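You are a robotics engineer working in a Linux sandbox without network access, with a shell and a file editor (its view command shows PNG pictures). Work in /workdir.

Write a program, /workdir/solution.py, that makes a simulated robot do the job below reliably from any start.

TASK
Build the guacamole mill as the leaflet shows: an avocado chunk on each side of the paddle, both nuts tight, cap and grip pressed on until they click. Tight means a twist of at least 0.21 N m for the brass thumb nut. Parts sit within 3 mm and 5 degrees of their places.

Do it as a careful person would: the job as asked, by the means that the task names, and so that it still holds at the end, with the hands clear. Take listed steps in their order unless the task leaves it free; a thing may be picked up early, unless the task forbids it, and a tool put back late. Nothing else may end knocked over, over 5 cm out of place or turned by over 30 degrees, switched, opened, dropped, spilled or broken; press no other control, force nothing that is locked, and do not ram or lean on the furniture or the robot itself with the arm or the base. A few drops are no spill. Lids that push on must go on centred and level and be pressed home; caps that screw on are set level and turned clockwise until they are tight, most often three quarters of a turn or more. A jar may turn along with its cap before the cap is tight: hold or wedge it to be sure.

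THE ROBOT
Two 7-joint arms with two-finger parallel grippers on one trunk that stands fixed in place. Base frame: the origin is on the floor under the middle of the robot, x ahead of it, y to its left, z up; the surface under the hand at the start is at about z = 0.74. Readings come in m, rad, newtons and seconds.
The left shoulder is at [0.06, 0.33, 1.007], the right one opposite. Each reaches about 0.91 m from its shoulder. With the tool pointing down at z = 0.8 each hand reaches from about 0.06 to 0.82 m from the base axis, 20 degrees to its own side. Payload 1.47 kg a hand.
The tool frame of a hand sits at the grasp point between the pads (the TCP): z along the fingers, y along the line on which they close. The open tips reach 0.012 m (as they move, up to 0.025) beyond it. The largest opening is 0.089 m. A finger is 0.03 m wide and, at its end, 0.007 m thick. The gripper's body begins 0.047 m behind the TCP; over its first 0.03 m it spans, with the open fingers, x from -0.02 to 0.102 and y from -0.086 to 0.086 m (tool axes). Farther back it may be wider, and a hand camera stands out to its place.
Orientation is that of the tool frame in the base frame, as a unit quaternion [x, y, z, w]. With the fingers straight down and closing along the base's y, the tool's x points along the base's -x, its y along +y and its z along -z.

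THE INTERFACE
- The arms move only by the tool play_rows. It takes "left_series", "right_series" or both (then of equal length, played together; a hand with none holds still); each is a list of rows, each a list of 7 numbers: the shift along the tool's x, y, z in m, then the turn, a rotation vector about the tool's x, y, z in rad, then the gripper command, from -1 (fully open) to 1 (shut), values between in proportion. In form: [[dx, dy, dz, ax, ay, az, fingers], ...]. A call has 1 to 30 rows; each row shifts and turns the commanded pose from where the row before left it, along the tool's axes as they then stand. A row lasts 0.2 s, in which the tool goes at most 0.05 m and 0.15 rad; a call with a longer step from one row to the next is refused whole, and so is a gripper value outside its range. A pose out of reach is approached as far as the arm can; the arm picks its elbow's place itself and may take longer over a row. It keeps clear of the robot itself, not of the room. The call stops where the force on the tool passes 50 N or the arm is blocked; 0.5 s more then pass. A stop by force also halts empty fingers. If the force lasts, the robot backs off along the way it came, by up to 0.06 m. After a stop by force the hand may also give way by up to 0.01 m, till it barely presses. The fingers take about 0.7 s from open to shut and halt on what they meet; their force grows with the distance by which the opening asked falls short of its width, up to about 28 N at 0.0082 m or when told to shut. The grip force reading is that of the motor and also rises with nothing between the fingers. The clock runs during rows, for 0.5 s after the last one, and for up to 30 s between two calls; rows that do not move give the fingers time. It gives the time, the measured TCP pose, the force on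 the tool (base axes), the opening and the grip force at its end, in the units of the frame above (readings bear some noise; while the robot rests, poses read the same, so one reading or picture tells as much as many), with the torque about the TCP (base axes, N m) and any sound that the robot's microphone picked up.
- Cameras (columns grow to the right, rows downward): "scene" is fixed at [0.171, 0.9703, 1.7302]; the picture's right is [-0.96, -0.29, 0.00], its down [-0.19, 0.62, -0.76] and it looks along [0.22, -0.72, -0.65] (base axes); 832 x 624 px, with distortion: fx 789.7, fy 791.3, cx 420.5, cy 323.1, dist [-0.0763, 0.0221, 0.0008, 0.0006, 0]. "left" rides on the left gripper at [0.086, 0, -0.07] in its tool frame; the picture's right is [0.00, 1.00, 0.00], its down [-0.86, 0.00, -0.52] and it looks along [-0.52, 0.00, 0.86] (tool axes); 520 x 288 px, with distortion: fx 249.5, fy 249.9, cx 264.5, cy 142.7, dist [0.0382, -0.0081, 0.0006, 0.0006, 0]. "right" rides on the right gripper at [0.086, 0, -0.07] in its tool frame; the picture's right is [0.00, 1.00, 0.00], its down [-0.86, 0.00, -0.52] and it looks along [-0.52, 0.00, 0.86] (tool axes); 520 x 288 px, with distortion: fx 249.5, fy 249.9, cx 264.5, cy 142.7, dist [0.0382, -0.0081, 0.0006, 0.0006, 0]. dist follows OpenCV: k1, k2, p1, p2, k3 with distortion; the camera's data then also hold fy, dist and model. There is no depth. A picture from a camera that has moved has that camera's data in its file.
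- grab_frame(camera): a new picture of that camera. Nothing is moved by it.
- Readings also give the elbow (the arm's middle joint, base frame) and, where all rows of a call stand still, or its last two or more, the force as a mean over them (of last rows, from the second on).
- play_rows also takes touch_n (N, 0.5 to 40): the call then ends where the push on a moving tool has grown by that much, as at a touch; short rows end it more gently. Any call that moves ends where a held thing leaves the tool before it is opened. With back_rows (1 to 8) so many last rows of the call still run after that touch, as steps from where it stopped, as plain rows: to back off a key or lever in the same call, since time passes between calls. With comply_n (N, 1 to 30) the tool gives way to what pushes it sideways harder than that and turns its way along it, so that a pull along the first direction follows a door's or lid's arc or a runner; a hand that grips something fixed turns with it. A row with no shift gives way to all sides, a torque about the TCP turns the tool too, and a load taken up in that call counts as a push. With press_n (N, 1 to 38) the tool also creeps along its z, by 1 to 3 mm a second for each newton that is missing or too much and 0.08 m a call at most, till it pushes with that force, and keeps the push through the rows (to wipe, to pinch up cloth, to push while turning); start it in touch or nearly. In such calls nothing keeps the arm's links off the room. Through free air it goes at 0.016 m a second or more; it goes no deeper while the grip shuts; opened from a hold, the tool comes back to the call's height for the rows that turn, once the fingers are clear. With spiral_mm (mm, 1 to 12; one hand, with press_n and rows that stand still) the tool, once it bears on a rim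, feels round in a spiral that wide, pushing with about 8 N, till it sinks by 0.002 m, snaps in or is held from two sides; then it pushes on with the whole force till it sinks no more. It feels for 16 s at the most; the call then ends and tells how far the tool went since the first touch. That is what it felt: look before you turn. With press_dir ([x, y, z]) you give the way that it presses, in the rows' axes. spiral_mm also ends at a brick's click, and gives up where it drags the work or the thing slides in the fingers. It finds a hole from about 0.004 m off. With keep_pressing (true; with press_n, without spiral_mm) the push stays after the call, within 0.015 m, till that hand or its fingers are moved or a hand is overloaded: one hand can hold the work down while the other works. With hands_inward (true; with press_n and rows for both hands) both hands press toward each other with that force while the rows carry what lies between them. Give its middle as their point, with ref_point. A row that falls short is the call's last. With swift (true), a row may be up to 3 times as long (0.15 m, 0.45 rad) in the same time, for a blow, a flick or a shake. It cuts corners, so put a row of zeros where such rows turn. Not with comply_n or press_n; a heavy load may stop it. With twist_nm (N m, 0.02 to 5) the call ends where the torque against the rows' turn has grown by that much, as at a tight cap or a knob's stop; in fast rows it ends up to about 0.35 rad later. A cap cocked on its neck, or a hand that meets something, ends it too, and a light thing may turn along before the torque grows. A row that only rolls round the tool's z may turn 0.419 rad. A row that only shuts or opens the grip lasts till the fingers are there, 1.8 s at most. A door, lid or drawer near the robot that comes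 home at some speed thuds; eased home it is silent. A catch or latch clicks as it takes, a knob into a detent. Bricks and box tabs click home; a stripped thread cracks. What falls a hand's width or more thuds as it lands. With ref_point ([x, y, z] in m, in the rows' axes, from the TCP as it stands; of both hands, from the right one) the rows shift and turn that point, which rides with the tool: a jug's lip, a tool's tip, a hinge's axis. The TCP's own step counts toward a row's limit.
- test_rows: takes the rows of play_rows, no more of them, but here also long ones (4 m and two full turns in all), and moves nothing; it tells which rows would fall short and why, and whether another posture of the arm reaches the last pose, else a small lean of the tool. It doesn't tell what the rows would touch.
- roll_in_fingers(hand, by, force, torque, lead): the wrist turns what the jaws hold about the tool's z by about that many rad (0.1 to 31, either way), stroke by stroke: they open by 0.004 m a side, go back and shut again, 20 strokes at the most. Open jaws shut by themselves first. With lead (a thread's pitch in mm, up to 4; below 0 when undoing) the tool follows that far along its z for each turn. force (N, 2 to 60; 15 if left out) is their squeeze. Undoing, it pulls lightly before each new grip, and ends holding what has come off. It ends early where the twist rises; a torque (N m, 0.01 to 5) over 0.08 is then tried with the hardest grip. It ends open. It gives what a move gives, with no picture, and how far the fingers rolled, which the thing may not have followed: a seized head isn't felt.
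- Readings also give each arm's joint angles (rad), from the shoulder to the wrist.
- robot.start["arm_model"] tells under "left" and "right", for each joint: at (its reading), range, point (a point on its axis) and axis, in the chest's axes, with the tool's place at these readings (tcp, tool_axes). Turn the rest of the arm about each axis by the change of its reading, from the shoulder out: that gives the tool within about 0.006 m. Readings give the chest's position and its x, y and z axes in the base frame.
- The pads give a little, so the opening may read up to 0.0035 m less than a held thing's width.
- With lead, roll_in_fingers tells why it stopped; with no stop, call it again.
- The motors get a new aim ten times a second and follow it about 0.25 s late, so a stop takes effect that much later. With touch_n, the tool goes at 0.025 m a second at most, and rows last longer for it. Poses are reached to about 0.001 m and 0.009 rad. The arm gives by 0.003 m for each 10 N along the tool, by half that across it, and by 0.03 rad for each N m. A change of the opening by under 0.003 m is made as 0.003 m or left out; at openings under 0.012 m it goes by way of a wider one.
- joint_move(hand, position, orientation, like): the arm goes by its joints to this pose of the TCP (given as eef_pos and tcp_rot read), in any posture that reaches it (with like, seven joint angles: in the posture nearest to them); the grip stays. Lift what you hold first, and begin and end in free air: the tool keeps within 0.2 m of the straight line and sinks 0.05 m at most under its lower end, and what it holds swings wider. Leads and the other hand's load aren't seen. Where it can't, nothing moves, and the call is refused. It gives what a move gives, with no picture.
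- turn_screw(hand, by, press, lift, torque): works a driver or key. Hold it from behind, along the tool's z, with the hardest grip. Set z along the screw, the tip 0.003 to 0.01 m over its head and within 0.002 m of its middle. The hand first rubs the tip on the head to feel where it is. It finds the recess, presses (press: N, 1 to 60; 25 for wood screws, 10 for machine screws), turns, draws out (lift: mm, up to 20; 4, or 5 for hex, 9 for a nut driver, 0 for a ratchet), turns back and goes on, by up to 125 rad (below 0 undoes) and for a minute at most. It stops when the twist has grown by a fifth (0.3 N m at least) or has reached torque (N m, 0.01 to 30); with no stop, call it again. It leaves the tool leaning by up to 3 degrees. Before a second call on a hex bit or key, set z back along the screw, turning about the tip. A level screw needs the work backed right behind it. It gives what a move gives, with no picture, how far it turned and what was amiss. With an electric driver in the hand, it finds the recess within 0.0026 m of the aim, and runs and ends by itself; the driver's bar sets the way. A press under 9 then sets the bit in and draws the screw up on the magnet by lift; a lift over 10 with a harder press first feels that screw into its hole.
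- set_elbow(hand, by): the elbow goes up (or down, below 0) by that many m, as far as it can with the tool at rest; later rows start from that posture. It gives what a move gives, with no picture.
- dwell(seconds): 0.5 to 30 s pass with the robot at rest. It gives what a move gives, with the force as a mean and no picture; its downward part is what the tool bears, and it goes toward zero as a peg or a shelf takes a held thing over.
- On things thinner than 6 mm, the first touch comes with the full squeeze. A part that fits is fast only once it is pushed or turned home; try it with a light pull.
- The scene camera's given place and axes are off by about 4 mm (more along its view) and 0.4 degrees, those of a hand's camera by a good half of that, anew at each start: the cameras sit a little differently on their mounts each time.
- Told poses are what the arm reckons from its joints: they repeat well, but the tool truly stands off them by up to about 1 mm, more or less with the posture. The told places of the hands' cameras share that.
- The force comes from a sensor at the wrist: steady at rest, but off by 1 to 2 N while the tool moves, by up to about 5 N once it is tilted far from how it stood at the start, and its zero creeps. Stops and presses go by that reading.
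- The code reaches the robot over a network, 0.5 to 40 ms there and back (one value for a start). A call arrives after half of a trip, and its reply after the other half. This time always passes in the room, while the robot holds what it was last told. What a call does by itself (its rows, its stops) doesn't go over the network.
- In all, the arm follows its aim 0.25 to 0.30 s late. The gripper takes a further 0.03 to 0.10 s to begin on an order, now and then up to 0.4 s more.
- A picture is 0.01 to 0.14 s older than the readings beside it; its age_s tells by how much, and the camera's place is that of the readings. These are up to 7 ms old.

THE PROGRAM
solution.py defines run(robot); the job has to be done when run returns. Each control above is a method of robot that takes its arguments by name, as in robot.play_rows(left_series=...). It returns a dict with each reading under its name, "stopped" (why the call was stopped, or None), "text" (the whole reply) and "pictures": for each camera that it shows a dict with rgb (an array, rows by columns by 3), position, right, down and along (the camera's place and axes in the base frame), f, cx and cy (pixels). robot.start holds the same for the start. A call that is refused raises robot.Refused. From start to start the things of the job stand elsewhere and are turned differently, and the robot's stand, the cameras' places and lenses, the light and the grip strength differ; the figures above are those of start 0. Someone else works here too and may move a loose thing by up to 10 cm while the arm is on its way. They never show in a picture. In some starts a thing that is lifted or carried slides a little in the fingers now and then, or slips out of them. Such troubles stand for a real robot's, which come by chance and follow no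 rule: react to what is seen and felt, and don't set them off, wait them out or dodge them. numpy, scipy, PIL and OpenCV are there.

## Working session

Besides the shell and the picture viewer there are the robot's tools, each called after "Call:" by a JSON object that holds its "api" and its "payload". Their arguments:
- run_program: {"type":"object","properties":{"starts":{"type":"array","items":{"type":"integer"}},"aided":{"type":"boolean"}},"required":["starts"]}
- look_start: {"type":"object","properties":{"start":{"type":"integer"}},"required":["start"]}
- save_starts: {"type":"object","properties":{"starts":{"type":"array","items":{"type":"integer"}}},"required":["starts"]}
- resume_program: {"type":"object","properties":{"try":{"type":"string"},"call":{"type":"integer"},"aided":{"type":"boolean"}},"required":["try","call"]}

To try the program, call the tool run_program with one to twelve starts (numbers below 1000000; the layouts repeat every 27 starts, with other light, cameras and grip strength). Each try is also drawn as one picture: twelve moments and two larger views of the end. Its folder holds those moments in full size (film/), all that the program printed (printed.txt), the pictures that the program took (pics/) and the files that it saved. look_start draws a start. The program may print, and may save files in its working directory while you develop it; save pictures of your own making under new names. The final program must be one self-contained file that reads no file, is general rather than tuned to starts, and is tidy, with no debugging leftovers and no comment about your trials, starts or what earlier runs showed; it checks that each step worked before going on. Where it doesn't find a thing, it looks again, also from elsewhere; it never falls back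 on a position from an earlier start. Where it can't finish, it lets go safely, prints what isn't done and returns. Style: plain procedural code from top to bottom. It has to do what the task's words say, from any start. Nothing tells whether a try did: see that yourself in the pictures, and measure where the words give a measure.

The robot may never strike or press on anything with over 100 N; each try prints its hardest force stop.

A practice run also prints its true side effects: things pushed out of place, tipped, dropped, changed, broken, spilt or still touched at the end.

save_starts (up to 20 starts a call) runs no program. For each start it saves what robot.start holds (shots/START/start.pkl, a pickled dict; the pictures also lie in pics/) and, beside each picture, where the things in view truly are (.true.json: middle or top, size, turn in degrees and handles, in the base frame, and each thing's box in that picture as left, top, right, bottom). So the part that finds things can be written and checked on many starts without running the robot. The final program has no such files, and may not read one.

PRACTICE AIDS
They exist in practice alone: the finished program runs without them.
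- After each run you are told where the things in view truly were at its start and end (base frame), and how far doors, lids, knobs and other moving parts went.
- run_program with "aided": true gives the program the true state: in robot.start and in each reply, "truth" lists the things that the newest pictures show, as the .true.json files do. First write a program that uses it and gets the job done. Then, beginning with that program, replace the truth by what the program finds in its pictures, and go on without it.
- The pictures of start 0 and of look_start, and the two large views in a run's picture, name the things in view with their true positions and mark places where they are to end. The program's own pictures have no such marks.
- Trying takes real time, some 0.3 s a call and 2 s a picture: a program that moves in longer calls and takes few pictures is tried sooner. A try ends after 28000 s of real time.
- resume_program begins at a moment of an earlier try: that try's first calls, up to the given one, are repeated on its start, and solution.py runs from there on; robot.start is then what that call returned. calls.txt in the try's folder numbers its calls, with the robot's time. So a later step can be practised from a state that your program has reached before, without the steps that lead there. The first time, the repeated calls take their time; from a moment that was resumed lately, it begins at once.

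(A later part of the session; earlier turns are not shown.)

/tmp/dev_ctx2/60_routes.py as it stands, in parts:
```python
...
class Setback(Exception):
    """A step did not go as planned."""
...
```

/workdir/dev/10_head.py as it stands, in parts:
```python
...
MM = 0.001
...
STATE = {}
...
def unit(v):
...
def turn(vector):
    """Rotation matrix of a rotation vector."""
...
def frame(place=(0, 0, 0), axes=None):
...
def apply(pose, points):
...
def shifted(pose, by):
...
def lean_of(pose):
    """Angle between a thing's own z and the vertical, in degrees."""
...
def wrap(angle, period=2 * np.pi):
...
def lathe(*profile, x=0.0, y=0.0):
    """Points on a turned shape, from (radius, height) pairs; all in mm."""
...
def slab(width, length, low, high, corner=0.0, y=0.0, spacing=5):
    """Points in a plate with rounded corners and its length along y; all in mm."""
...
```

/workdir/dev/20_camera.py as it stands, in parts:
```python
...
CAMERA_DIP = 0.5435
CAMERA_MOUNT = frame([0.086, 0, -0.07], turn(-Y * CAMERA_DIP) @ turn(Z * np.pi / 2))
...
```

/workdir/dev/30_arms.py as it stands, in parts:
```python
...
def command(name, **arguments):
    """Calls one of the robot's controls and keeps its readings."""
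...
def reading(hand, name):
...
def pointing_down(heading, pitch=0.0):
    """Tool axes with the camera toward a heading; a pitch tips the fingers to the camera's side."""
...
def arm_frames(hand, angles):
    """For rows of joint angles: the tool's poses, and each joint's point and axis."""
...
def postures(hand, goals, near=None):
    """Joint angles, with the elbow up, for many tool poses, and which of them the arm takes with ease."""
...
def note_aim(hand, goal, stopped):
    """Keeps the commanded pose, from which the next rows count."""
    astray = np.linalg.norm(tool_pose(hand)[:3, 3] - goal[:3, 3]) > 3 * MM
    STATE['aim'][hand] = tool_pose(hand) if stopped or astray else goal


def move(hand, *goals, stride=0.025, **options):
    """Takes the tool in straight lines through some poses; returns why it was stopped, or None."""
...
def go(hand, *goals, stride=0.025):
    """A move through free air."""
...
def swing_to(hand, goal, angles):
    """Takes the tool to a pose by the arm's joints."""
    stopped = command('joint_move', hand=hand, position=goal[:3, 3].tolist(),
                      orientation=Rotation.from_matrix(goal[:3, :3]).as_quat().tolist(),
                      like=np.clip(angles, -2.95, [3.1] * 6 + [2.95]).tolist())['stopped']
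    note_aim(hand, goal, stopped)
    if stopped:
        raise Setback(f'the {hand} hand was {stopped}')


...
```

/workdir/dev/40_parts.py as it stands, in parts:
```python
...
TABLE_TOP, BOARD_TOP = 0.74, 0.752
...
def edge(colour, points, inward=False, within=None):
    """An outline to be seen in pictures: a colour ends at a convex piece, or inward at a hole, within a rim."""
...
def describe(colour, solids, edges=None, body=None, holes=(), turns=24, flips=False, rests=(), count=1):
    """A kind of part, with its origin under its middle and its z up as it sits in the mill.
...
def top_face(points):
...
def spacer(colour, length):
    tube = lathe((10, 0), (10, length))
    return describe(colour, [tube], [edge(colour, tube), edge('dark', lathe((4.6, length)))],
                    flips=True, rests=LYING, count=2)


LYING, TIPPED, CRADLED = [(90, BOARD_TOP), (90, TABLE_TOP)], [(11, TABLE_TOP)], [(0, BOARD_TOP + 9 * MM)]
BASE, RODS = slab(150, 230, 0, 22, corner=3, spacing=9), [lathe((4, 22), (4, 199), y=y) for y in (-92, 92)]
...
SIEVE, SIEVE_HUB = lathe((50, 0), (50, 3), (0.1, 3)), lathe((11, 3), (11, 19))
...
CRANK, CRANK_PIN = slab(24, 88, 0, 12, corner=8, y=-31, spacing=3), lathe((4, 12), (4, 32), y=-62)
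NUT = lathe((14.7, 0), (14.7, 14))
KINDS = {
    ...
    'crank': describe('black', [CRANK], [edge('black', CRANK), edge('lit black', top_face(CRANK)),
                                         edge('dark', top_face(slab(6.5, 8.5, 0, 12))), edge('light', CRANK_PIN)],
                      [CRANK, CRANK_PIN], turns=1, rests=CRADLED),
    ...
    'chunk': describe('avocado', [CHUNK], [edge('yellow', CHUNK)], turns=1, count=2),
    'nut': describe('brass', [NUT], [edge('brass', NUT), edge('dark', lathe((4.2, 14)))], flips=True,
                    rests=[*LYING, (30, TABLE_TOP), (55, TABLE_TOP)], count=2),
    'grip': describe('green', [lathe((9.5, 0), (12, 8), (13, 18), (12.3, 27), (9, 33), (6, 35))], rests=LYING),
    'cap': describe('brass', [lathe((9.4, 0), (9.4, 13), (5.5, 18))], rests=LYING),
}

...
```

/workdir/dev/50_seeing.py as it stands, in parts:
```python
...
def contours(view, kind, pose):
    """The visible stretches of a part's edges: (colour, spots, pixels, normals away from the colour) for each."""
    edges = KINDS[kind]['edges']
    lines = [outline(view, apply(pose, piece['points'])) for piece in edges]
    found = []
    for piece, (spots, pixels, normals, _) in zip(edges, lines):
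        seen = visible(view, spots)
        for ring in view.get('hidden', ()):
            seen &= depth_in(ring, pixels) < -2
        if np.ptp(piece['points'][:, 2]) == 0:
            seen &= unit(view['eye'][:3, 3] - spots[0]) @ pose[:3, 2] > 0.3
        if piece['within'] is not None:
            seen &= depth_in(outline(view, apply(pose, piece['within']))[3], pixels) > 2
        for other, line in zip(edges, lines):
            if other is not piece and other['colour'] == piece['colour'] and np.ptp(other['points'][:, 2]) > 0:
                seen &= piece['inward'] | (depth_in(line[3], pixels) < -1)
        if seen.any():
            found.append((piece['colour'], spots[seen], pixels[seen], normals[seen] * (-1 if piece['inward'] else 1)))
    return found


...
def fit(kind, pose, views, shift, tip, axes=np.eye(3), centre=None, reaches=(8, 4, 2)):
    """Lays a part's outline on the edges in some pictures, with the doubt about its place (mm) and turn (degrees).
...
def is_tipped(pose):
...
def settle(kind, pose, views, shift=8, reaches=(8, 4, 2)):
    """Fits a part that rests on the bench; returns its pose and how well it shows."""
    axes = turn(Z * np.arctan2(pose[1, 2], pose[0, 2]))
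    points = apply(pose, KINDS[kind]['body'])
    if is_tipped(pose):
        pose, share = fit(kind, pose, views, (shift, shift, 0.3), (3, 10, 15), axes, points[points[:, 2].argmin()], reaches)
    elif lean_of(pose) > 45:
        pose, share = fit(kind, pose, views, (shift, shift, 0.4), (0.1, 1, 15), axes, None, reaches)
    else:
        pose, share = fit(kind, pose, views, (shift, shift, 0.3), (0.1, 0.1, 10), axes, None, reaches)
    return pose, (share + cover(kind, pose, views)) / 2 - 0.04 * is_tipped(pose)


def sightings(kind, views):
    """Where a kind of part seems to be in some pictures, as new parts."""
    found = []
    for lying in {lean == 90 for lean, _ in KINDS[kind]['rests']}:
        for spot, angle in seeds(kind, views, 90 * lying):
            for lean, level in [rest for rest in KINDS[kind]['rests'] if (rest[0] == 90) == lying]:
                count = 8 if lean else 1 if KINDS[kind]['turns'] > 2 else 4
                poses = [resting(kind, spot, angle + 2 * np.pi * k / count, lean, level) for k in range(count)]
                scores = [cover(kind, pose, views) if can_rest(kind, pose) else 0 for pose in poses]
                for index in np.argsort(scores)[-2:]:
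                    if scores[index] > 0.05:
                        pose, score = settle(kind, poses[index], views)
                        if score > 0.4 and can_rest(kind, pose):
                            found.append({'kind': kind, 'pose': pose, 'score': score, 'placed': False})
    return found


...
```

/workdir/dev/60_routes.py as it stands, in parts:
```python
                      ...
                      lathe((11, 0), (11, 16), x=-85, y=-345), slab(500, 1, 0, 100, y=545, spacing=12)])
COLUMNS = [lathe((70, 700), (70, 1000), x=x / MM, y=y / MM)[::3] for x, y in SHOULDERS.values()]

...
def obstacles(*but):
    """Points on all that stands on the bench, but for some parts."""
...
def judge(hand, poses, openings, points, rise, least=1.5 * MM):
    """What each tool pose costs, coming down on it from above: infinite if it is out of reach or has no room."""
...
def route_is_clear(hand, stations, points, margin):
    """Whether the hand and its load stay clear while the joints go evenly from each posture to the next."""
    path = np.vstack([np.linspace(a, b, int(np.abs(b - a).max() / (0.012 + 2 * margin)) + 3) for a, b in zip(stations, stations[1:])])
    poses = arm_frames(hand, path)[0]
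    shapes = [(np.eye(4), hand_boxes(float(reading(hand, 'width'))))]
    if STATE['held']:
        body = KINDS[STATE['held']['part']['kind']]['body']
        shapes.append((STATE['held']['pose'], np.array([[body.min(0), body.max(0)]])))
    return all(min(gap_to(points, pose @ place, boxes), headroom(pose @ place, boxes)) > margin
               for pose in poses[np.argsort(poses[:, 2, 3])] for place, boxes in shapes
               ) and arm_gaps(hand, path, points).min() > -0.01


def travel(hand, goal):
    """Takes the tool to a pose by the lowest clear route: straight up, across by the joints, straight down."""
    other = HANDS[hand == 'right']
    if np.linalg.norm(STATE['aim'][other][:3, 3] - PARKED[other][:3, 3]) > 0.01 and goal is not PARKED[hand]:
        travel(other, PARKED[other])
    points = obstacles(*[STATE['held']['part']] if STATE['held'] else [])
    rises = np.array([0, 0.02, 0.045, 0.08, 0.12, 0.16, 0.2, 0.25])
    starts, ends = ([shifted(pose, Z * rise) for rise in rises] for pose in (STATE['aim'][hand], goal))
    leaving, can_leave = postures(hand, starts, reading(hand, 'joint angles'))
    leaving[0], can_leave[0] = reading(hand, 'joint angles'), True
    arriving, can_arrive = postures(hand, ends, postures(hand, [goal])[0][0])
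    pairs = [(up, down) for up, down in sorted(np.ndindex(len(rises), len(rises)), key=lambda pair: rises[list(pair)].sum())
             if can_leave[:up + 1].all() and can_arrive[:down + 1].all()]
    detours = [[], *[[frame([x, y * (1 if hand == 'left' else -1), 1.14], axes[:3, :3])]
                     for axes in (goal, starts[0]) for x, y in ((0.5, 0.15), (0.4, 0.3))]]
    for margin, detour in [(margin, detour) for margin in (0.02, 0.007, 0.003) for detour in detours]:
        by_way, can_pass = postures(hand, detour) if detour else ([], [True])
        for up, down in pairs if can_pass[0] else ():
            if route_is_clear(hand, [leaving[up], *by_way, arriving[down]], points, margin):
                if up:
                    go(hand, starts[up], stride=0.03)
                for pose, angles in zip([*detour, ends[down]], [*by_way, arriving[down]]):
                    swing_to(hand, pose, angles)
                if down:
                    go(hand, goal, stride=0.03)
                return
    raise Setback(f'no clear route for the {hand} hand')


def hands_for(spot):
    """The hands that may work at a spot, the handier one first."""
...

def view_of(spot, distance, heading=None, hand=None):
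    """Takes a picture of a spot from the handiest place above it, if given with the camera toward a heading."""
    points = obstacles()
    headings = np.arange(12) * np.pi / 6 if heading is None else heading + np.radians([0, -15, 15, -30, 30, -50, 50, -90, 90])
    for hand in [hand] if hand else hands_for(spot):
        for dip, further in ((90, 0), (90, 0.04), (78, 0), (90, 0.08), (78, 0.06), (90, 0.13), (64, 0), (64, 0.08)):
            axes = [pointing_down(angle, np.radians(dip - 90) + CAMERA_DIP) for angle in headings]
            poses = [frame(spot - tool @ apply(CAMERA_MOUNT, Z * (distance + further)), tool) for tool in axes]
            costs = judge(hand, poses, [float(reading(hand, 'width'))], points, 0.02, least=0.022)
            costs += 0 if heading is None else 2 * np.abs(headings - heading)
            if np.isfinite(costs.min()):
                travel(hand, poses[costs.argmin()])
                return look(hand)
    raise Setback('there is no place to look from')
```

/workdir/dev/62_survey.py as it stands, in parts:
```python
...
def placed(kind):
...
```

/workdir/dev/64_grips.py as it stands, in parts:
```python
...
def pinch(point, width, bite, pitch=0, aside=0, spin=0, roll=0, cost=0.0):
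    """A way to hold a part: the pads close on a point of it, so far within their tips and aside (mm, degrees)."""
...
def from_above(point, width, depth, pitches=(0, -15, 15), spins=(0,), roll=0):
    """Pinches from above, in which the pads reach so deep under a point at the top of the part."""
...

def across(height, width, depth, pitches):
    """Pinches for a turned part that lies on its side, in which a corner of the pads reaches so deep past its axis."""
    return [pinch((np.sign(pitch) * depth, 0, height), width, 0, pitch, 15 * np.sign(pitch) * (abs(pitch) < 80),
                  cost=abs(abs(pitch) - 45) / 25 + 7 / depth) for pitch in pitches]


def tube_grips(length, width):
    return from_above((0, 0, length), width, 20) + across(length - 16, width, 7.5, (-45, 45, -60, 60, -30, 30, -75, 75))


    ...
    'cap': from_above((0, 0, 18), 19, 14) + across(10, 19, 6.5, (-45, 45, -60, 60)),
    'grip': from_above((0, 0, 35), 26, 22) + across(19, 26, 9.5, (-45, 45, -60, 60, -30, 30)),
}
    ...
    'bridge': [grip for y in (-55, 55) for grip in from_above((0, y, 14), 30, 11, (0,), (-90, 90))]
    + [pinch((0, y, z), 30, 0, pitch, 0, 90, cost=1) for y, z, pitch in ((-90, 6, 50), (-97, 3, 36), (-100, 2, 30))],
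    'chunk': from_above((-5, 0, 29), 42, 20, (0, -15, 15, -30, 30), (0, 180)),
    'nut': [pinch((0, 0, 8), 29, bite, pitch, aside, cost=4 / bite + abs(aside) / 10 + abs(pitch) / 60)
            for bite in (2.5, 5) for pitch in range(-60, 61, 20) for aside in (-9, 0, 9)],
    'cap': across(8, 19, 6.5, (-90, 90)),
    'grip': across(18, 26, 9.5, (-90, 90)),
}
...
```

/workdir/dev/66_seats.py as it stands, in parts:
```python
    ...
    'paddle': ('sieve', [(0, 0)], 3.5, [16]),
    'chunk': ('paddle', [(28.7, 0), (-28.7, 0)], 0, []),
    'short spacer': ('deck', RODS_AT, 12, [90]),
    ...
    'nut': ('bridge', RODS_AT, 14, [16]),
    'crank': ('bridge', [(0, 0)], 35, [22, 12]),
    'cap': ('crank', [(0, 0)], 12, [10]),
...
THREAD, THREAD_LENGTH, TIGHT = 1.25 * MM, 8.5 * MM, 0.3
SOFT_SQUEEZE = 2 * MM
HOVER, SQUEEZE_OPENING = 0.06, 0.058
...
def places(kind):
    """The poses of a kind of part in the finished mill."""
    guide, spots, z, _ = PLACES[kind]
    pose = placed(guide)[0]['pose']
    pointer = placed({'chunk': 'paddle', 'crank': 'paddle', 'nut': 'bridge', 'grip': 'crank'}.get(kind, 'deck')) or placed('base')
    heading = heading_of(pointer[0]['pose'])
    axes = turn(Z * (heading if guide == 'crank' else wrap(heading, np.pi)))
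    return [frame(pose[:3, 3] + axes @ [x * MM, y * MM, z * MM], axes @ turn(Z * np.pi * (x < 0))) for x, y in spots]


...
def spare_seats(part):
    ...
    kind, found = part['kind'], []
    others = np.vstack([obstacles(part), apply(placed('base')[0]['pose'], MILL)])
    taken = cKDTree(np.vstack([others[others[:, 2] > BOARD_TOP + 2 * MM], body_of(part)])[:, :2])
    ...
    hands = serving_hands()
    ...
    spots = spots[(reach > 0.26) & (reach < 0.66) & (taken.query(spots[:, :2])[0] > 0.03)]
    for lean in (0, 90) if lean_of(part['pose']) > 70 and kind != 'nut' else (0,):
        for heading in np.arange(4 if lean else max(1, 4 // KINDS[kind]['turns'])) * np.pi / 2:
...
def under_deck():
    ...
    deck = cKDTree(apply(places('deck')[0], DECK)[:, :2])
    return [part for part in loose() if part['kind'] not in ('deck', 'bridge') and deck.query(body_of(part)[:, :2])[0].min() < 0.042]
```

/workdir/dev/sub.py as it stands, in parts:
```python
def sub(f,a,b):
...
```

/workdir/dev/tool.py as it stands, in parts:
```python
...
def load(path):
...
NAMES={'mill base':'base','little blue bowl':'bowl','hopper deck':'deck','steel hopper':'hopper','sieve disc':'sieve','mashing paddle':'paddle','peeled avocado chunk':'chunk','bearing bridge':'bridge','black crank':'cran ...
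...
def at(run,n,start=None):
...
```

View /workdir/m.png

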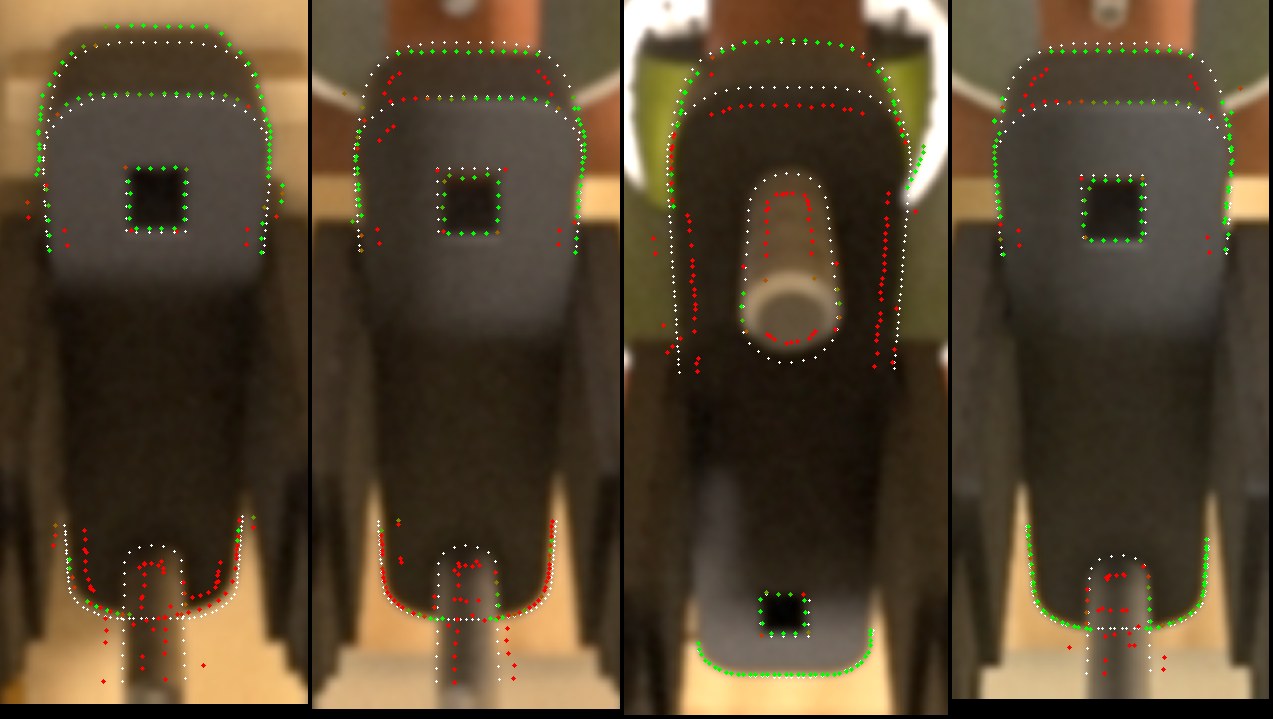

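```bash
cd /workdir; cat > dev/moved.py <<'E'
import sys,glob,pickle,numpy as np
for run in sys.argv[1:]:
    last={}; touched=set(); out=[]
    for f in sorted(glob.glob(f'{run}/v*.pkl'),key=lambda f:int(f.split('/v')[-1][:-4])):
        d=pickle.load(open(f,'rb')); H=d.get('held'); n=f.split('/v')[-1][:-4]
        for t in d.get('truth') or []:
            if 'centre' not in t: continue
            c=np.array(t['centre']); L=last.setdefault(t['name'],[])
            if L and c[2]<0.8 and min(np.linalg.norm(c-o) for o in L)>0.006 and not (H and H['part']['kind'].split()[-1] in t['name']):
                out.append(f"{n}:{d['tag']}|{t['name']} {c.round(3)} t{t['tilt']} nearest {min(np.linalg.norm(c-o) for o in L):.3f}")
            L.append(c)
    print(run,*out,sep='\n   ')
E
python3 dev/moved.py runs/009* runs/01* runs/02* | cut -c1-150 | head -70; cat /tmp/p1.txt | cut -c1-250
```

```text
runs/009_start1
   002:bridge -90 0.93|long spacer [ 0.439 -0.461  0.789] t0 nearest 0.230
   002:bridge -90 0.93|short spacer [ 0.481 -0.309  0.782] t0 nearest 0.103
   002:bridge -90 0.93|peeled avocado chunk [ 0.398 -0.24   0.766] t0 nearest 0.070
   002:bridge -90 0.93|brass thumb nut [ 0.558 -0.404  0.759] t0 nearest 0.243
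runs/009_start12
   002:bridge -90 0.93|peeled avocado chunk [ 0.402 -0.298  0.766] t0 nearest 0.070
runs/009_start18
   003:paddle|long spacer [ 0.804 -0.449  0.749] t90 nearest 0.032
   003:paddle|short spacer [ 0.74  -0.529  0.782] t0 nearest 0.153
   003:paddle|peeled avocado chunk [ 0.493 -0.301  0.766] t0 nearest 0.070
   003:paddle|brass thumb nut [ 0.482 -0.51   0.759] t0 nearest 0.091
runs/009_start9
   002:bridge -90 0.93|long spacer [ 0.655 -0.434  0.789] t0 nearest 0.102
   002:bridge -90 0.93|short spacer [ 0.543 -0.377  0.782] t0 nearest 0.143
   002:bridge -90 0.93|peeled avocado chunk [ 0.401 -0.264  0.766] t0 nearest 0.070
   002:bridge -90 0.93|brass thumb nut [ 0.356 -0.334  0.759] t0 nearest 0.122
runs/010_start1
   005:bridge -90 0.83|long spacer [ 0.439 -0.461  0.789] t0 nearest 0.230
   005:bridge -90 0.83|short spacer [ 0.481 -0.309  0.782] t0 nearest 0.103
   005:bridge -90 0.83|peeled avocado chunk [ 0.398 -0.24   0.766] t0 nearest 0.070
   005:bridge -90 0.83|brass thumb nut [ 0.558 -0.404  0.759] t0 nearest 0.243
runs/010_start12
   005:bridge -90 0.83|peeled avocado chunk [ 0.402 -0.298  0.766] t0 nearest 0.070
   026:rod 0|brass thumb nut [ 0.608 -0.455  0.759] t0 nearest 0.218
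   029:rod 100|long spacer [ 0.659 -0.427  0.789] t0 nearest 0.226
   029:rod 100|short spacer [ 0.711 -0.508  0.749] t90 nearest 0.358
runs/011_start27
   004:None|long spacer [ 0.401 -0.397  0.789] t0 nearest 0.372
   004:None|short spacer [ 0.634 -0.502  0.782] t0 nearest 0.163
   004:None|peeled avocado chunk [ 0.45  -0.352  0.766] t0 nearest 0.070
   011:right -0.19 -0.33|brass thumb nut [ 0.637 -0.591  0.752] t50 nearest 0.170
runs/011_start28
   004:None|long spacer [ 0.439 -0.461  0.789] t0 nearest 0.230
   004:None|short spacer [ 0.481 -0.309  0.782] t0 nearest 0.103
   004:None|peeled avocado chunk [ 0.398 -0.24   0.766] t0 nearest 0.070
   004:None|brass thumb nut [ 0.558 -0.404  0.759] t0 nearest 0.243
runs/011_start30
   004:None|long spacer [ 0.397 -0.519  0.749] t90 nearest 0.403
   004:None|peeled avocado chunk [ 0.402 -0.25   0.766] t0 nearest 0.070
   004:None|brass thumb nut [ 0.382 -0.333  0.759] t0 nearest 0.123
   011:right -0.19 -0.33|short spacer [ 0.609 -0.528  0.749] t90 nearest 0.159
runs/011_start31
   005:None|long spacer [ 0.315 -0.42   0.789] t0 nearest 0.446
   005:None|short spacer [ 0.517 -0.473  0.749] t90 nearest 0.140
   005:None|peeled avocado chunk [ 0.302 -0.2    0.766] t0 nearest 0.070
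   010:right -0.03 -0.16|brass thumb nut [ 0.253 -0.279  0.759] t0 nearest 0.229
runs/011_start32
   005:None|long spacer [ 0.338 -0.321  0.789] t0 nearest 0.246
   005:None|short spacer [ 0.247 -0.24   0.782] t0 nearest 0.285
   005:None|peeled avocado chunk [ 0.302 -0.25   0.766] t0 nearest 0.070
   005:None|brass thumb nut [ 0.269 -0.491  0.75 ] t30 nearest 0.179
runs/011_start38
   004:None|long spacer [ 0.285 -0.364  0.789] t0 nearest 0.278
   004:None|short spacer [ 0.591 -0.489  0.782] t0 nearest 0.281
   004:None|peeled avocado chunk [ 0.344 -0.259  0.766] t0 nearest 0.070
   009:right -0.03 -0.16|brass thumb nut [ 0.619 -0.41   0.754] t65 nearest 0.163
runs/011_start41
   005:None|long spacer [ 0.672 -0.449  0.749] t90 nearest 0.085
   005:None|peeled avocado chunk [ 0.352 -0.3    0.766] t0 nearest 0.070
   005:None|brass thumb nut [ 0.481 -0.544  0.754] t90 nearest 0.202
   014:right 0.03 -0.40|short spacer [ 0.574 -0.521  0.782] t0 nearest 0.175
runs/011_start45
   005:None|long spacer [ 0.804 -0.449  0.749] t90 nearest 0.032
   005:None|short spacer [ 0.74  -0.529  0.782] t0 nearest 0.153
   005:None|peeled avocado chunk [ 0.493 -0.301  0.766] t0 nearest 0.070
   012:right -0.19 -0.33|brass thumb nut [ 0.482 -0.51   0.759] t0 nearest 0.091
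runs/012_start1
   004:None|long spacer [ 0.439 -0.461  0.789] t0 nearest 0.230
   004:None|short spacer [ 0.481 -0.309  0.782] t0 nearest 0.103
18 101s  long s>[-209  -49] lon:r1.3 long s>[-209  -49] lon:r2.8 bow:r0.9 dec:l3.5 hop:l0.8 sie:r3.6 pad:r0.4 chu:r6.4 chu:r10.6 sho:r2.4 sho:r4.4 bridge>[-99 200] bri:r1.9 nut:r2.1 nut:r5.5 cra:r0.9
3 50s  lon:r1.3 lon:r4.8 dec:l1.2 hop:l0.8 sie:l2.6 pad:r0.4 chu:r5.8 chu:r6.4 sho:r1.0 sho:r4.3 bridge>[-39 360] bri:l0.8 nut:r2.1 nut:r2.1 cra:r0.9
11 60s  lon:r1.3 lon:r1.3 bow:r0.9 dec:l1.2 sie:l2.6 pad:r0.5 chu:r5.8 chu:r8.1 sho:r1.0 sho:r1.0 bridge>[-39 360] bri:l0.8 nut:r2.0 cra:r0.9
14 71s  lon:r1.3 lon:r3.5 bow:r0.9 dec:l1.1 hop:l0.8 sie:l2.6 pad:r0.5 chu:r5.8 chu:r6.4 sho:r1.0 sho:r1.0 bridge>[-39 360] bri:l0.8 nut:r2.2 nut:NOASIDE nut:NOASIDE nut:NOPLAN cra:r0.9
1 56s  lon:r1.3 lon:r1.3 bow:r0.9 dec:l1.7 hop:l0.8 sie:l2.6 pad:r0.4 chu:r6.6 chu:r8.8 sho:r1.0 sho:r1.0 bridge>[-39 360] bri:l0.8 nut:r2.1 cra:r0.9
2 51s  lon:r1.3 lon:r2.9 bow:r0.9 dec:l1.7 hop:l0.8 sie:l2.7 pad:r0.5 chu:r5.8 chu:r5.6 sho:r1.0 sho:r3.9 bridge>[-39 300] bri:l0.8 nut:r2.1 nut:r2.2 cra:r0.8
4 74s  lon:r1.3 lon:r5.1 bow:r0.9 dec:l1.2 hop:l0.8 sie:l2.6 pad:r0.5 chu:r5.9 chu:r5.6 sho:r1.0 sho:r3.8 bridge>[-39 240] bri:l0.8 nut>[ 180 -309] nut:r2.0 nut:r3.0 cra:r0.8
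5 66s  lon:r1.3 lon:r1.3 bow:r1.0 dec:l1.2 hop:l0.8 sie:l2.6 pad:r0.5 chu:r5.8 chu:r6.3 sho:r1.0 sho:r2.4 bridge>[-39 240] bri:l0.8 nut:r2.0 cra:r0.8
8 62s  lon:r1.5 lon:r1.3 bow:r0.9 dec:l1.2 hop:l0.8 sie:l2.6 pad:r0.4 chu:r5.8 chu:r6.4 sho:r1.0 sho:r4.6 bridge>[-39 360] bri:l0.8 nut:r2.0 nut:r2.1 cra:r0.9
9 63s  lon:r1.3 lon:r1.3 bow:r0.9 dec:l1.2 hop:l0.8 sie:l2.6 pad:r0.4 chu:r5.8 chu:r6.4 sho:r1.0 sho:r1.0 bridge>[-39 360] bri:l0.8 nut:r2.1 nut:r2.6 cra:r0.9
10 65s  lon:r1.3 lon:r1.3 bow:r0.9 dec:l1.2 hop:l0.8 sie:r3.6 pad:r0.5 short >[  30 -219] chu:r5.8 chu:r6.4 sho:r0.9 sho:r1.0 bridge>[-99 240] bri:r1.9 nut:r2.0 nut:r2.9 cra:r0.9
12 56s  lon:r1.3 lon:r1.4 bow:r0.9 cap>[-169  370] dec:l1.2 sie:l2.6 pad:r0.5 chu:r5.8 chu:r6.4 sho:r3.4 bridge>[-39 240] bri:r1.9 nut:r2.3 nut:r2.1 cra:r0.9 cap:r3.2
13 52s  lon:r1.3 lon:r1.3 bow:r0.9 dec:l1.2 hop:l0.8 sie:l2.7 pad:r0.5 chu:r5.8 chu:r6.0 sho:r1.0 sho:r1.0 bridge>[-39 300] bri:l0.8 nut:r2.2 cra:r0.8
15 57s  lon:r1.3 lon:r1.3 bow:r0.9 dec:l1.3 hop:l0.8 sie:r3.6 pad:r0.5 chu:r5.6 chu:r6.6 sho:r1.0 sho:r4.9 bridge>[-39 240] bri:l0.8 nut:r2.0 nut:r2.0 cra:r0.8
16 57s  lon:r1.3 lon:r1.3 bow:r0.9 dec:l1.7 hop:l0.8 sie:l2.6 pad:r0.4 chu:r5.8 chu:r6.4 sho:r1.0 sho:r4.4 bridge>[-39 360] bri:l0.8 nut:r2.8 cra:r0.9
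19 54s  lon:r1.3 lon:r1.3 bow:r0.9 dec:l1.2 hop:l0.8 sie:l2.6 pad:r0.5 chu:r5.8 chu:r6.4 sho:r1.0 sho:r1.0 bridge>[-39 360] bri:l2.4 nut:r2.2 nut:r2.2 cra:r0.9
20 47s  lon:r1.3 lon:r1.3 bow:r0.9 dec:l1.1 hop:l0.8 sie:l2.6 pad:r0.5 chu:r5.8 chu:r6.4 sho:r4.1 sho:r5.0 bridge>[-39 360] bri:l0.8 nut:r2.0 cra:r0.9
21 45s  lon:r1.3 lon:r1.3 bow:r0.9 dec:l1.2 hop:l0.8 sie:l2.7 pad:r0.5 chu:r5.8 chu:r5.6 sho:r1.0 sho:r2.4 bridge>[-39 300] bri:l0.8 nut:r2.8 nut:r2.2 cra:r0.8
22 37s  lon:r1.3 lon:r3.9 bow:r0.9 dec:l1.1 hop:l0.8 sie:r3.6 pad:r0.5 chu:r5.8 chu:r6.4 sho:r1.0 sho:r3.7 bridge>[-39 240] bri:r1.9 nut:r2.3 nut:r2.1 cra:r0.9
23 42s  lon:r1.3 lon:r1.3 bow:r0.9 dec:l1.8 hop:l0.8 sie:l2.6 pad:r0.5 chu:r5.8 chu:r6.4 sho:r1.0 sho:r1.0 bridge>[-39 240] bri:r1.9 nut:r2.1 nut:r2.1 cra:r0.9
24 42s  lon:r1.3 lon:r1.3 bow:r0.9 dec:l1.2 hop:l0.8 sie:l2.6 pad:r0.5 chu:r5.8 chu:r6.3 sho:r1.0 sho:r1.0 bridge>[-39 360] bri:l0.8 nut:r2.0 nut:r2.1 cra:r0.9
25 37s  lon:r1.3 lon:r2.8 bow:r0.9 dec:l1.2 hop:l0.8 sie:l2.6 pad:r0.5 chu:r7.1 chu:r7.9 sho:r1.0 sho:r3.6 bridge>[-99 190] bri:r1.9 nut:r2.2 nut:r2.2 cra:r0.9
26 49s  lon:r1.3 lon:r2.7 bow:r0.9 dec:l1.2 hop:l0.8 sie:l2.6 pad:r0.5 short >[  50 -219] chu:r6.4 chu:r7.9 sho:r1.0 sho:r2.4 bridge>[ -59 -219] bri:r0.8 nut:r2.7 nut:NOASIDE nut:NOASIDE nut:NOPLAN cra:r0.9
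```

```bash
cd /workdir; cp -r dev /tmp/dev_023; cat > /tmp/e1.py <<'E'
exec(open('/workdir/dev/sub.py').read())
# parts
sub('40_parts.py',"NUT = lathe((14.7, 0), (14.7, 14))","NUT_HEAD, NUT_COLLAR = lathe((14.7, 5), (14.7, 14)), lathe((8, 0), (8, 5))")
sub('40_parts.py',"""    'nut': describe('brass', [NUT], [edge('brass', NUT), edge('dark', lathe((4.2, 14)))], flips=True,
                    rests=[*LYING, (30, TABLE_TOP), (55, TABLE_TOP)], count=2),
    'grip': describe('green', [lathe((9.5, 0), (12, 8), (13, 18), (12.3, 27), (9, 33), (6, 35))], rests=LYING),
    'cap': describe('brass', [lathe((9.4, 0), (9.4, 13), (5.5, 18))], rests=LYING),
""","""    'nut': describe('brass', [NUT_HEAD, NUT_COLLAR],
                    [edge('brass', NUT_HEAD), edge('brass', NUT_COLLAR), *[edge('dark', lathe((4.6, z))) for z in (0, 14)]],
                    rests=[*LYING, *UPTURNED, (30, TABLE_TOP), (55, TABLE_TOP)], count=2),
    'grip': describe('green', [lathe((9, 0), (11.7, 6), (13, 20), (13, 29), (8, 35))], rests=LYING),
    'cap': describe('brass', [lathe((9.4, 0), (9.4, 13), (5.5, 18))], rests=LYING),
    # Not parts, but the spots on sieve, paddle and crank by which these are measured where they have to fit.
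    'hub': describe('brass', [SIEVE_HUB], [edge('brass', SIEVE_HUB), edge('dark', lathe((4.6, 19)))], count=0),
    'shaft': describe('grey', [lathe((5, 106))], count=0),
    'keyhole': describe('dark', [KEYHOLE], count=0),
""")
sub('40_parts.py',"LYING, TIPPED, CRADLED = [(90, BOARD_TOP), (90, TABLE_TOP)], [(11, TABLE_TOP)], [(0, BOARD_TOP + 9 * MM)]",
 "LYING, UPTURNED = [(90, BOARD_TOP), (90, TABLE_TOP)], [(180, BOARD_TOP), (180, TABLE_TOP)]\nTIPPED, CRADLED = [(11, TABLE_TOP)], [(0, BOARD_TOP + 9 * MM)]")
sub('40_parts.py',"NUT_HEAD, NUT_COLLAR =","KEYHOLE = top_face(slab(6.2, 8.2, 0, 12))\nNUT_HEAD, NUT_COLLAR =")
sub('40_parts.py',"edge('dark', top_face(slab(6.5, 8.5, 0, 12)))","edge('dark', KEYHOLE)")
sub('40_parts.py',"[edge(colour, tube), edge('dark', lathe((4.6, length)))]","[edge(colour, tube), *[edge('dark', lathe((4.6, z))) for z in (0, length)]]")
sub('50_seeing.py',"seen &= unit(view['eye'][:3, 3] - spots[0]) @ pose[:3, 2] > 0.3","seen &= unit(view['eye'][:3, 3] - spots[0]) @ pose[:3, 2] * (1 if piece['points'][0, 2] else -1) > 0.3")
sub('50_seeing.py',"count = 8 if lean else 1","count = 8 if lean % 180 else 1")
sub('50_seeing.py',"- 0.04 * is_tipped(pose)","- 0.04 * (is_tipped(pose) or lean_of(pose) > 100)")
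# arms
sub('30_arms.py',"- goal[:3, 3]) > 3 * MM","- goal[:3, 3]) > 0.01")
sub('30_arms.py','''    """Takes the tool to a pose by the arm's joints."""
    stopped = command('joint_move', hand=hand, position=goal[:3, 3].tolist(),
                      orientation=Rotation.from_matrix(goal[:3, :3]).as_quat().tolist(),
                      like=np.clip(angles, -2.95, [3.1] * 6 + [2.95]).tolist())['stopped']
    note_aim(hand, goal, stopped)
''','''    """Takes the tool to a pose by the arm's joints, or, where that is refused, by rows along the same way."""
    try:
        stopped = command('joint_move', hand=hand, position=goal[:3, 3].tolist(),
                          orientation=Rotation.from_matrix(goal[:3, :3]).as_quat().tolist(),
                          like=np.clip(angles, -2.95, [3.1] * 6 + [2.95]).tolist())['stopped']
        note_aim(hand, goal, stopped)
    except Setback:
        now = reading(hand, 'joint angles')
        path = arm_frames(hand, np.linspace(now, angles, int(np.abs(angles - now).max() / 0.09) + 2))[0]
        stopped = move(hand, *path[1:-1], goal) or STATE['aim'][hand] is not goal and 'short of its goal'
''')
sub('60_routes.py','''    rises = np.array([0, 0.02, 0.045, 0.08, 0.12, 0.16, 0.2, 0.25])
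    starts, ends = ([shifted(pose, Z * rise) for rise in rises] for pose in (STATE['aim'][hand], goal))
    leaving, can_leave = postures(hand, starts, reading(hand, 'joint angles'))
    leaving[0], can_leave[0] = reading(hand, 'joint angles'), True
    arriving, can_arrive = postures(hand, ends, postures(hand, [goal])[0][0])
    pairs = [(up, down) for up, down in sorted(np.ndindex(len(rises), len(rises)), key=lambda pair: rises[list(pair)].sum())
             if can_leave[:up + 1].all() and can_arrive[:down + 1].all()]
    detours = [[], *[[frame([x, y * (1 if hand == 'left' else -1), 1.14], axes[:3, :3])]
                     for axes in (goal, starts[0]) for x, y in ((0.5, 0.15), (0.4, 0.3))]]
    for margin, detour in [(margin, detour) for margin in (0.02, 0.007, 0.003) for detour in detours]:
        by_way, can_pass = postures(hand, detour) if detour else ([], [True])
        for up, down in pairs if can_pass[0] else ():
            if route_is_clear(hand, [leaving[up], *by_way, arriving[down]], points, margin):
                if up:
                    go(hand, starts[up], stride=0.03)
                for pose, angles in zip([*detour, ends[down]], [*by_way, arriving[down]]):
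                    swing_to(hand, pose, angles)
                if down:
                    go(hand, goal, stride=0.03)
                return
    raise Setback(f'no clear route for the {hand} hand')
''','''    start = STATE['aim'][hand]
    passes = [frame([x, y * (1 if hand == 'left' else -1), 1.14], pose[:3, :3])
              for pose in (goal, start) for x, y in ((0.5, 0.15), (0.4, 0.3))]
    detours = [[(pose, angles)] for pose, angles, good in zip(passes, *postures(hand, passes)) if good]
    for margin, ways in ((0.02, [[]]), (0.01, [[]]), (0.02, detours), (0.007, [[], *detours]), (0.003, [[], *detours])):
        ladders = [stations_over(hand, start, reading(hand, 'joint angles'), points, margin),
                   stations_over(hand, goal, postures(hand, [goal])[0][0], points, margin)]
        rungs = {tuple(sum(pose[2, 3] < height for pose, _ in ladder[:-1]) for ladder in ladders)
                 for height in np.arange(0.75, 1.3, 0.025)} if all(ladders) else ()
        for route in [[ladders[0][up], *way, ladders[1][down]] for way in ways for up, down in sorted(rungs)]:
            if route_is_clear(hand, [angles for _, angles in route], points, margin):
                if route[0][0][2, 3] > start[2, 3]:
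                    go(hand, route[0][0], stride=0.03)
                for pose, angles in route[1:]:
                    swing_to(hand, pose, angles)
                if route[-1][0][2, 3] > goal[2, 3]:
                    go(hand, goal, stride=0.03)
                return
    raise Setback(f'no clear route for the {hand} hand')
''')
sub('60_routes.py','''def travel(hand, goal):''','''def stations_over(hand, pose, angles, points, margin):
    """The clear poses at and straight over a pose that the arm reaches from its posture there, each with its posture."""
    poses = [shifted(pose, Z * rise) for rise in np.arange(11) * 0.025]
    above, good = postures(hand, poses, angles)
    above[0], good[0] = angles, True
    return [station for station, within in zip(zip(poses, above), np.cumprod(good))
            if within and route_is_clear(hand, [station[1]] * 2, points, margin)]


def travel(hand, goal):''')
sub('60_routes.py',"(0.012 + 2 * margin)) + 3) for a, b in zip(stations, stations[1:])])","(0.012 + 2 * margin)) + 2)\n                      for a, b in zip(stations, stations[1:])])")
sub('60_routes.py','''def view_of(spot, distance, heading=None, hand=None):
    """Takes a picture of a spot from the handiest place above it, if given with the camera toward a heading."""
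    points = obstacles()
    headings = np.arange(12) * np.pi / 6 if heading is None else heading + np.radians([0, -15, 15, -30, 30, -50, 50, -90, 90])
    for hand in [hand] if hand else hands_for(spot):
        for dip, further in ((90, 0), (90, 0.04), (78, 0), (90, 0.08), (78, 0.06), (90, 0.13), (64, 0), (64, 0.08)):
            axes = [pointing_down(angle, np.radians(dip - 90) + CAMERA_DIP) for angle in headings]
            poses = [frame(spot - tool @ apply(CAMERA_MOUNT, Z * (distance + further)), tool) for tool in axes]
            costs = judge(hand, poses, [float(reading(hand, 'width'))], points, 0.02, least=0.022)
            costs += 0 if heading is None else 2 * np.abs(headings - heading)
''','''def view_of(spot, distance, headings=None, hand=None, vantages=STEEP):
    """Takes a picture of a spot from the handiest place, with the camera toward one of some headings, the first if it can."""
    points, choices = obstacles(), np.arange(12) * np.pi / 6 if headings is None else headings
    for hand in [hand] if hand else hands_for(spot):
        for dip, further in vantages:
            axes = [pointing_down(angle, np.radians(dip - 90) + CAMERA_DIP) for angle in choices]
            poses = [frame(spot - tool @ apply(CAMERA_MOUNT, Z * (distance + further)), tool) for tool in axes]
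            costs = judge(hand, poses, [float(reading(hand, 'width'))], points, 0.02, least=0.022)
            costs += 0 if headings is None else 2 * np.abs(wrap(headings - headings[0], np.pi))
''')
sub('60_routes.py','''COLUMNS = [''','''# How to look at a spot, in order of choice: the camera's dip in degrees, and how much farther off it stays.
STEEP = ((90, 0), (90, 0.04), (78, 0), (90, 0.08), (78, 0.06), (90, 0.13), (64, 0), (64, 0.08))
SLANTING = ((55, 0), (62, 0), (55, 0.04), (62, 0.05), (55, 0.09), (62, 0.1))
AHEAD = np.radians([0, -15, 15, -30, 30, -50, 50, -90, 90])
COLUMNS = [''')
# grips
sub('64_grips.py','''def across(height, width, depth, pitches):''','''def across(height, width, depth, pitches, cost=0):''')
sub('64_grips.py',"cost=abs(abs(pitch) - 45) / 25 + 7 / depth)","cost=cost + abs(abs(pitch) - 45) / 25 + 7 / depth)")
sub('64_grips.py',"""    return from_above((0, 0, length), width, 20) + across(length - 16, width, 7.5, (-45, 45, -60, 60, -30, 30, -75, 75))
""","""    return (from_above((0, 0, length), width, 20) + across(length - 16, width, 7.5, (-45, 45, -60, 60, -30, 30, -75, 75))
            + across(8, width, 6, (-70, 70), cost=3))
""")
sub('64_grips.py',"""    + [pinch((0, y, z), 30, 0, pitch, 0, 90, cost=1) for""","""    + [pinch((0, y, z), 30, 0, pitch, 0, 90, cost=4) for""")
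sub('64_grips.py',"""    'nut': [pinch((0, 0, 8), 29, bite, pitch, aside, cost=4 / bite + abs(aside) / 10 + abs(pitch) / 60)
            for bite in (2.5, 5) for pitch in range(-60, 61, 20) for aside in (-9, 0, 9)],
""","""    'nut': [pinch((0, 0, 9.5), 29, bite, pitch, aside, cost=4 / bite + abs(aside) / 10 + abs(wrap(pitch, 180)) / 60)
            for bite in (2.5, 5) for pitch in (0, 20, -20, 40, -40, 60, -60, 135, -135) for aside in (-9, 0, 9)]
    + across(9.5, 29, 3, (135, -135)),
""")
sub('64_grips.py',"15 * np.sign(pitch) * (abs(pitch) < 80),","15 * np.sign(pitch * (90 - abs(pitch))),")
sub('64_grips.py',"""    'grip': from_above((0, 0, 35), 26, 22) + across(19,""","""    'grip': from_above((0, 0, 35), 26, 20) + across(22,""")
sub('64_grips.py',"'grip': across(18, 26","'grip': across(22, 26")
# seats
sub('66_seats.py',"[(28.7, 0), (-28.7, 0)]","[(28, 0), (-28, 0)]")
sub('66_seats.py',"'crank': ('bridge', [(0, 0)], 35, [22, 12]),","'crank': ('paddle', [(0, 0)], 106, [22, 12]),")
sub('66_seats.py',"""    axes = turn(Z * (heading if guide == 'crank' else wrap(heading, np.pi)))
""","""    axes = pose[:3, :3] if guide == 'crank' else turn(Z * wrap(heading, np.pi))
    if kind == 'chunk':
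        pose = shifted(pose, (placed('deck')[0]['pose'] - pose)[:3, 3] * [0.5, 0.5, 0])
""")
sub('66_seats.py',"'nut': 'bridge', 'grip': 'crank'}","'nut': 'bridge'}")
sub('66_seats.py',"for lean in (0, 90) if lean_of(part['pose']) > 70 and kind != 'nut' else (0,):","for lean in (0, 90) if lean_of(part['pose']) > (120 if kind == 'nut' else 70) else (0,):")
sub('66_seats.py',"if part['kind'] not in ('deck', 'bridge') and deck","if part['kind'] != 'deck' and deck")
sub('66_seats.py',"SOFT_SQUEEZE = 2 * MM","# The crank hangs a little on the shaft's key, and turns on it by so much to either side (rad).\nCRANK_SAG, CRANK_PLAY = 0.05, 0.055\nSOFT_SQUEEZE = 2 * MM")
E
python3 /tmp/e1.py
cat > /tmp/r11.py <<'E'
exec(open('/workdir/dev/tool.py').read())
for run in ('017_start6','018_start6','019_start6','020_start6','021_start6','022_start6','023_start57','023_start65','023_start68'):
  for f in sorted(glob.glob(f'/workdir/runs/{run}/v*.pkl')):
    d=pickle.load(open(f,'rb')); H=d.get('held')
    if not d['truth'] or not d.get('parts'): continue
    v=at(run,int(f[-7:-4])); T={NAMES[t['name']]:t for t in d['truth'] if t['name'] in NAMES}; tag=run[:3]+run[-2:]+' '+f[-7:-4]
    if H and H['part']['kind']=='crank' and d['hand']==H['hand']:
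        pose=v['tool']@H['pose']; p,s=fit('keyhole',pose,[v],(1,1,0.01),(0.01,)*3,reaches=(4,3,2)); print(tag,'keyhole',round(s,2),((p-pose)[:3,3]*1000).round(2))
    if H or not placed('base') or v['eye'][2,2]>-0.95 or np.linalg.norm(v['eye'][:2,3]-STATE['bench'][:2,3])>0.05: continue
    if placed('bridge') and not placed('crank') and placed('paddle'):
        b=placed('bridge')[0]['pose']; b=fit('bridge',b,[v],(3,3,.2),(.02,.02,4))[0]
        pose=placed('paddle')[0]['pose']; p,s=fit('shaft',pose,[v],(2,2,0.01),(0.01,)*3,reaches=(5,3,2)); print(tag,'shaft',round(s,2),'vs paddle',((p-pose)[:2,3]*1000).round(2),'vs bridge',((p-b)[:2,3]*1000).round(2),p[:2,3],T['paddle']['centre'],T['paddle']['tilt'],T['bridge']['centre'])
    if placed('sieve') and not placed('paddle'):
        pose=placed('sieve')[0]['pose']; p,s=fit('hub',pose,[v],(2,2,0.01),(0.01,)*3,reaches=(5,3,2)); print(tag,'hub',round(s,2),((p-pose)[:2,3]*1000).round(2),p[:2,3],T['sieve']['centre'])
E
python3 /tmp/r11.py
```

```text
019t6 429 shaft 0.88 vs paddle [0.86 2.24] vs bridge [-0.62  0.98] [ 0.459  -0.1512] [0.459, -0.152, 0.914] 0 [0.459, -0.152, 0.928]
020t6 481 shaft 0.62 vs paddle [1.08 2.87] vs bridge [-0.48  1.7 ] [ 0.4592 -0.1509] [0.459, -0.152, 0.914] 0 [0.46, -0.152, 0.928]
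020t6 524 shaft 0.5 vs paddle [0.53 2.23] vs bridge [-0.72 -0.91] [ 0.4588 -0.152 ] [0.459, -0.152, 0.914] 0 [0.46, -0.152, 0.928]
021t6 539 shaft 0.85 vs paddle [0.42 1.86] vs bridge [-0.64 -0.34] [ 0.4586 -0.1515] [0.458, -0.153, 0.914] 0 [0.459, -0.153, 0.928]
021t6 554 shaft 0.87 vs paddle [0.32 1.69] vs bridge [-1.2 -0.3] [ 0.4581 -0.1512] [0.459, -0.153, 0.914] 0 [0.459, -0.153, 0.928]
021t6 564 keyhole 0.87 [-0.13  0.28 -0.  ]
021t6 570 keyhole 0.79 [-0.07 -0.24 -0.  ]
02357 206 hub 0.29 [0.35 0.19] [ 0.5659 -0.0534] [0.566, -0.052, 0.857]
02357 212 hub 0.23 [1.21 1.45] [ 0.567  -0.0526] [0.566, -0.052, 0.857]
02365 222 hub 0.32 [0.37 0.43] [ 0.5082 -0.0608] [0.508, -0.062, 0.856]
02365 227 hub 0.21 [0.85 0.68] [ 0.5085 -0.0604] [0.508, -0.062, 0.856]
02365 441 shaft 0.83 vs paddle [-0.25  0.93] vs bridge [ 0.16 -0.61] [ 0.5077 -0.0613] [0.508, -0.062, 0.914] 1 [0.508, -0.061, 0.928]
02365 448 shaft 0.73 vs paddle [-0.28  2.92] vs bridge [-0.87  1.13] [ 0.5073 -0.0593] [0.508, -0.062, 0.914] 1 [0.508, -0.061, 0.928]
02365 478 shaft 0.56 vs paddle [0.64 2.59] vs bridge [-0.2  0.1] [ 0.5089 -0.0594] [0.509, -0.06, 0.914] 0 [0.509, -0.06, 0.928]
02365 535 shaft 0.62 vs paddle [0.16 2.21] vs bridge [-0.05  2.51] [ 0.5094 -0.0588] [0.509, -0.062, 0.914] 0 [0.509, -0.061, 0.928]
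02365 545 keyhole 0.88 [ 0.09  0.3  -0.  ]
02365 551 keyhole 0.82 [ 0.29 -0.33  0.  ]
02365 638 keyhole 0.6 [ 0.17 -0.28  0.  ]
02365 641 keyhole 0.87 [ 0.24 -0.59  0.  ]
02365 653 shaft 0.61 vs paddle [0.84 3.58] vs bridge [0.83 2.14] [ 0.5104 -0.0593] [0.509, -0.06, 0.914] 2 [0.509, -0.061, 0.928]
02365 661 keyhole 0.9 [ 0.09 -0.77 -0.  ]
02365 667 keyhole 0.87 [ 0.17 -0.26 -0.  ]
02368 199 hub 0.24 [-0.33  0.89] [ 0.514  -0.1003] [0.514, -0.101, 0.856]
02368 205 hub 0.17 [-0.34  0.67] [ 0.5142 -0.1005] [0.514, -0.101, 0.856]
02368 602 shaft 0.83 vs paddle [-1.99  1.38] vs bridge [-0.15  1.3 ] [ 0.5128 -0.1004] [0.515, -0.102, 0.914] 1 [0.514, -0.102, 0.928]
02368 645 shaft 0.75 vs paddle [-1.52  2.71] vs bridge [0.41 0.38] [ 0.5129 -0.1013] [0.514, -0.101, 0.914] 1 [0.513, -0.101, 0.928]
02368 715 shaft 0.71 vs paddle [-1.67  3.53] vs bridge [0.26 0.96] [ 0.5123 -0.1005] [0.514, -0.101, 0.914] 1 [0.513, -0.101, 0.928]
02368 727 shaft 0.58 vs paddle [-1.15  1.86] vs bridge [0.33 0.67] [ 0.5123 -0.101 ] [0.513, -0.101, 0.914] 1 [0.512, -0.101, 0.928]
02368 738 shaft 0.66 vs paddle [-1.48  1.94] vs bridge [0.24 0.8 ] [ 0.5119 -0.1002] [0.513, -0.101, 0.914] 1 [0.512, -0.101, 0.928]
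02368 749 shaft 0.64 vs paddle [-1.21  1.82] vs bridge [0.18 0.54] [ 0.5119 -0.1003] [0.513, -0.101, 0.914] 1 [0.512, -0.101, 0.928]
02368 760 shaft 0.67 vs paddle [-2.1   1.96] vs bridge [0.08 0.77] [ 0.511  -0.1002] [0.513, -0.1, 0.914] 1 [0.512, -0.101, 0.928]
02368 771 shaft 0.78 vs paddle [-0.4   2.74] vs bridge [0.43 0.82] [ 0.512  -0.1004] [0.513, -0.1, 0.914] 1 [0.512, -0.101, 0.928]
```

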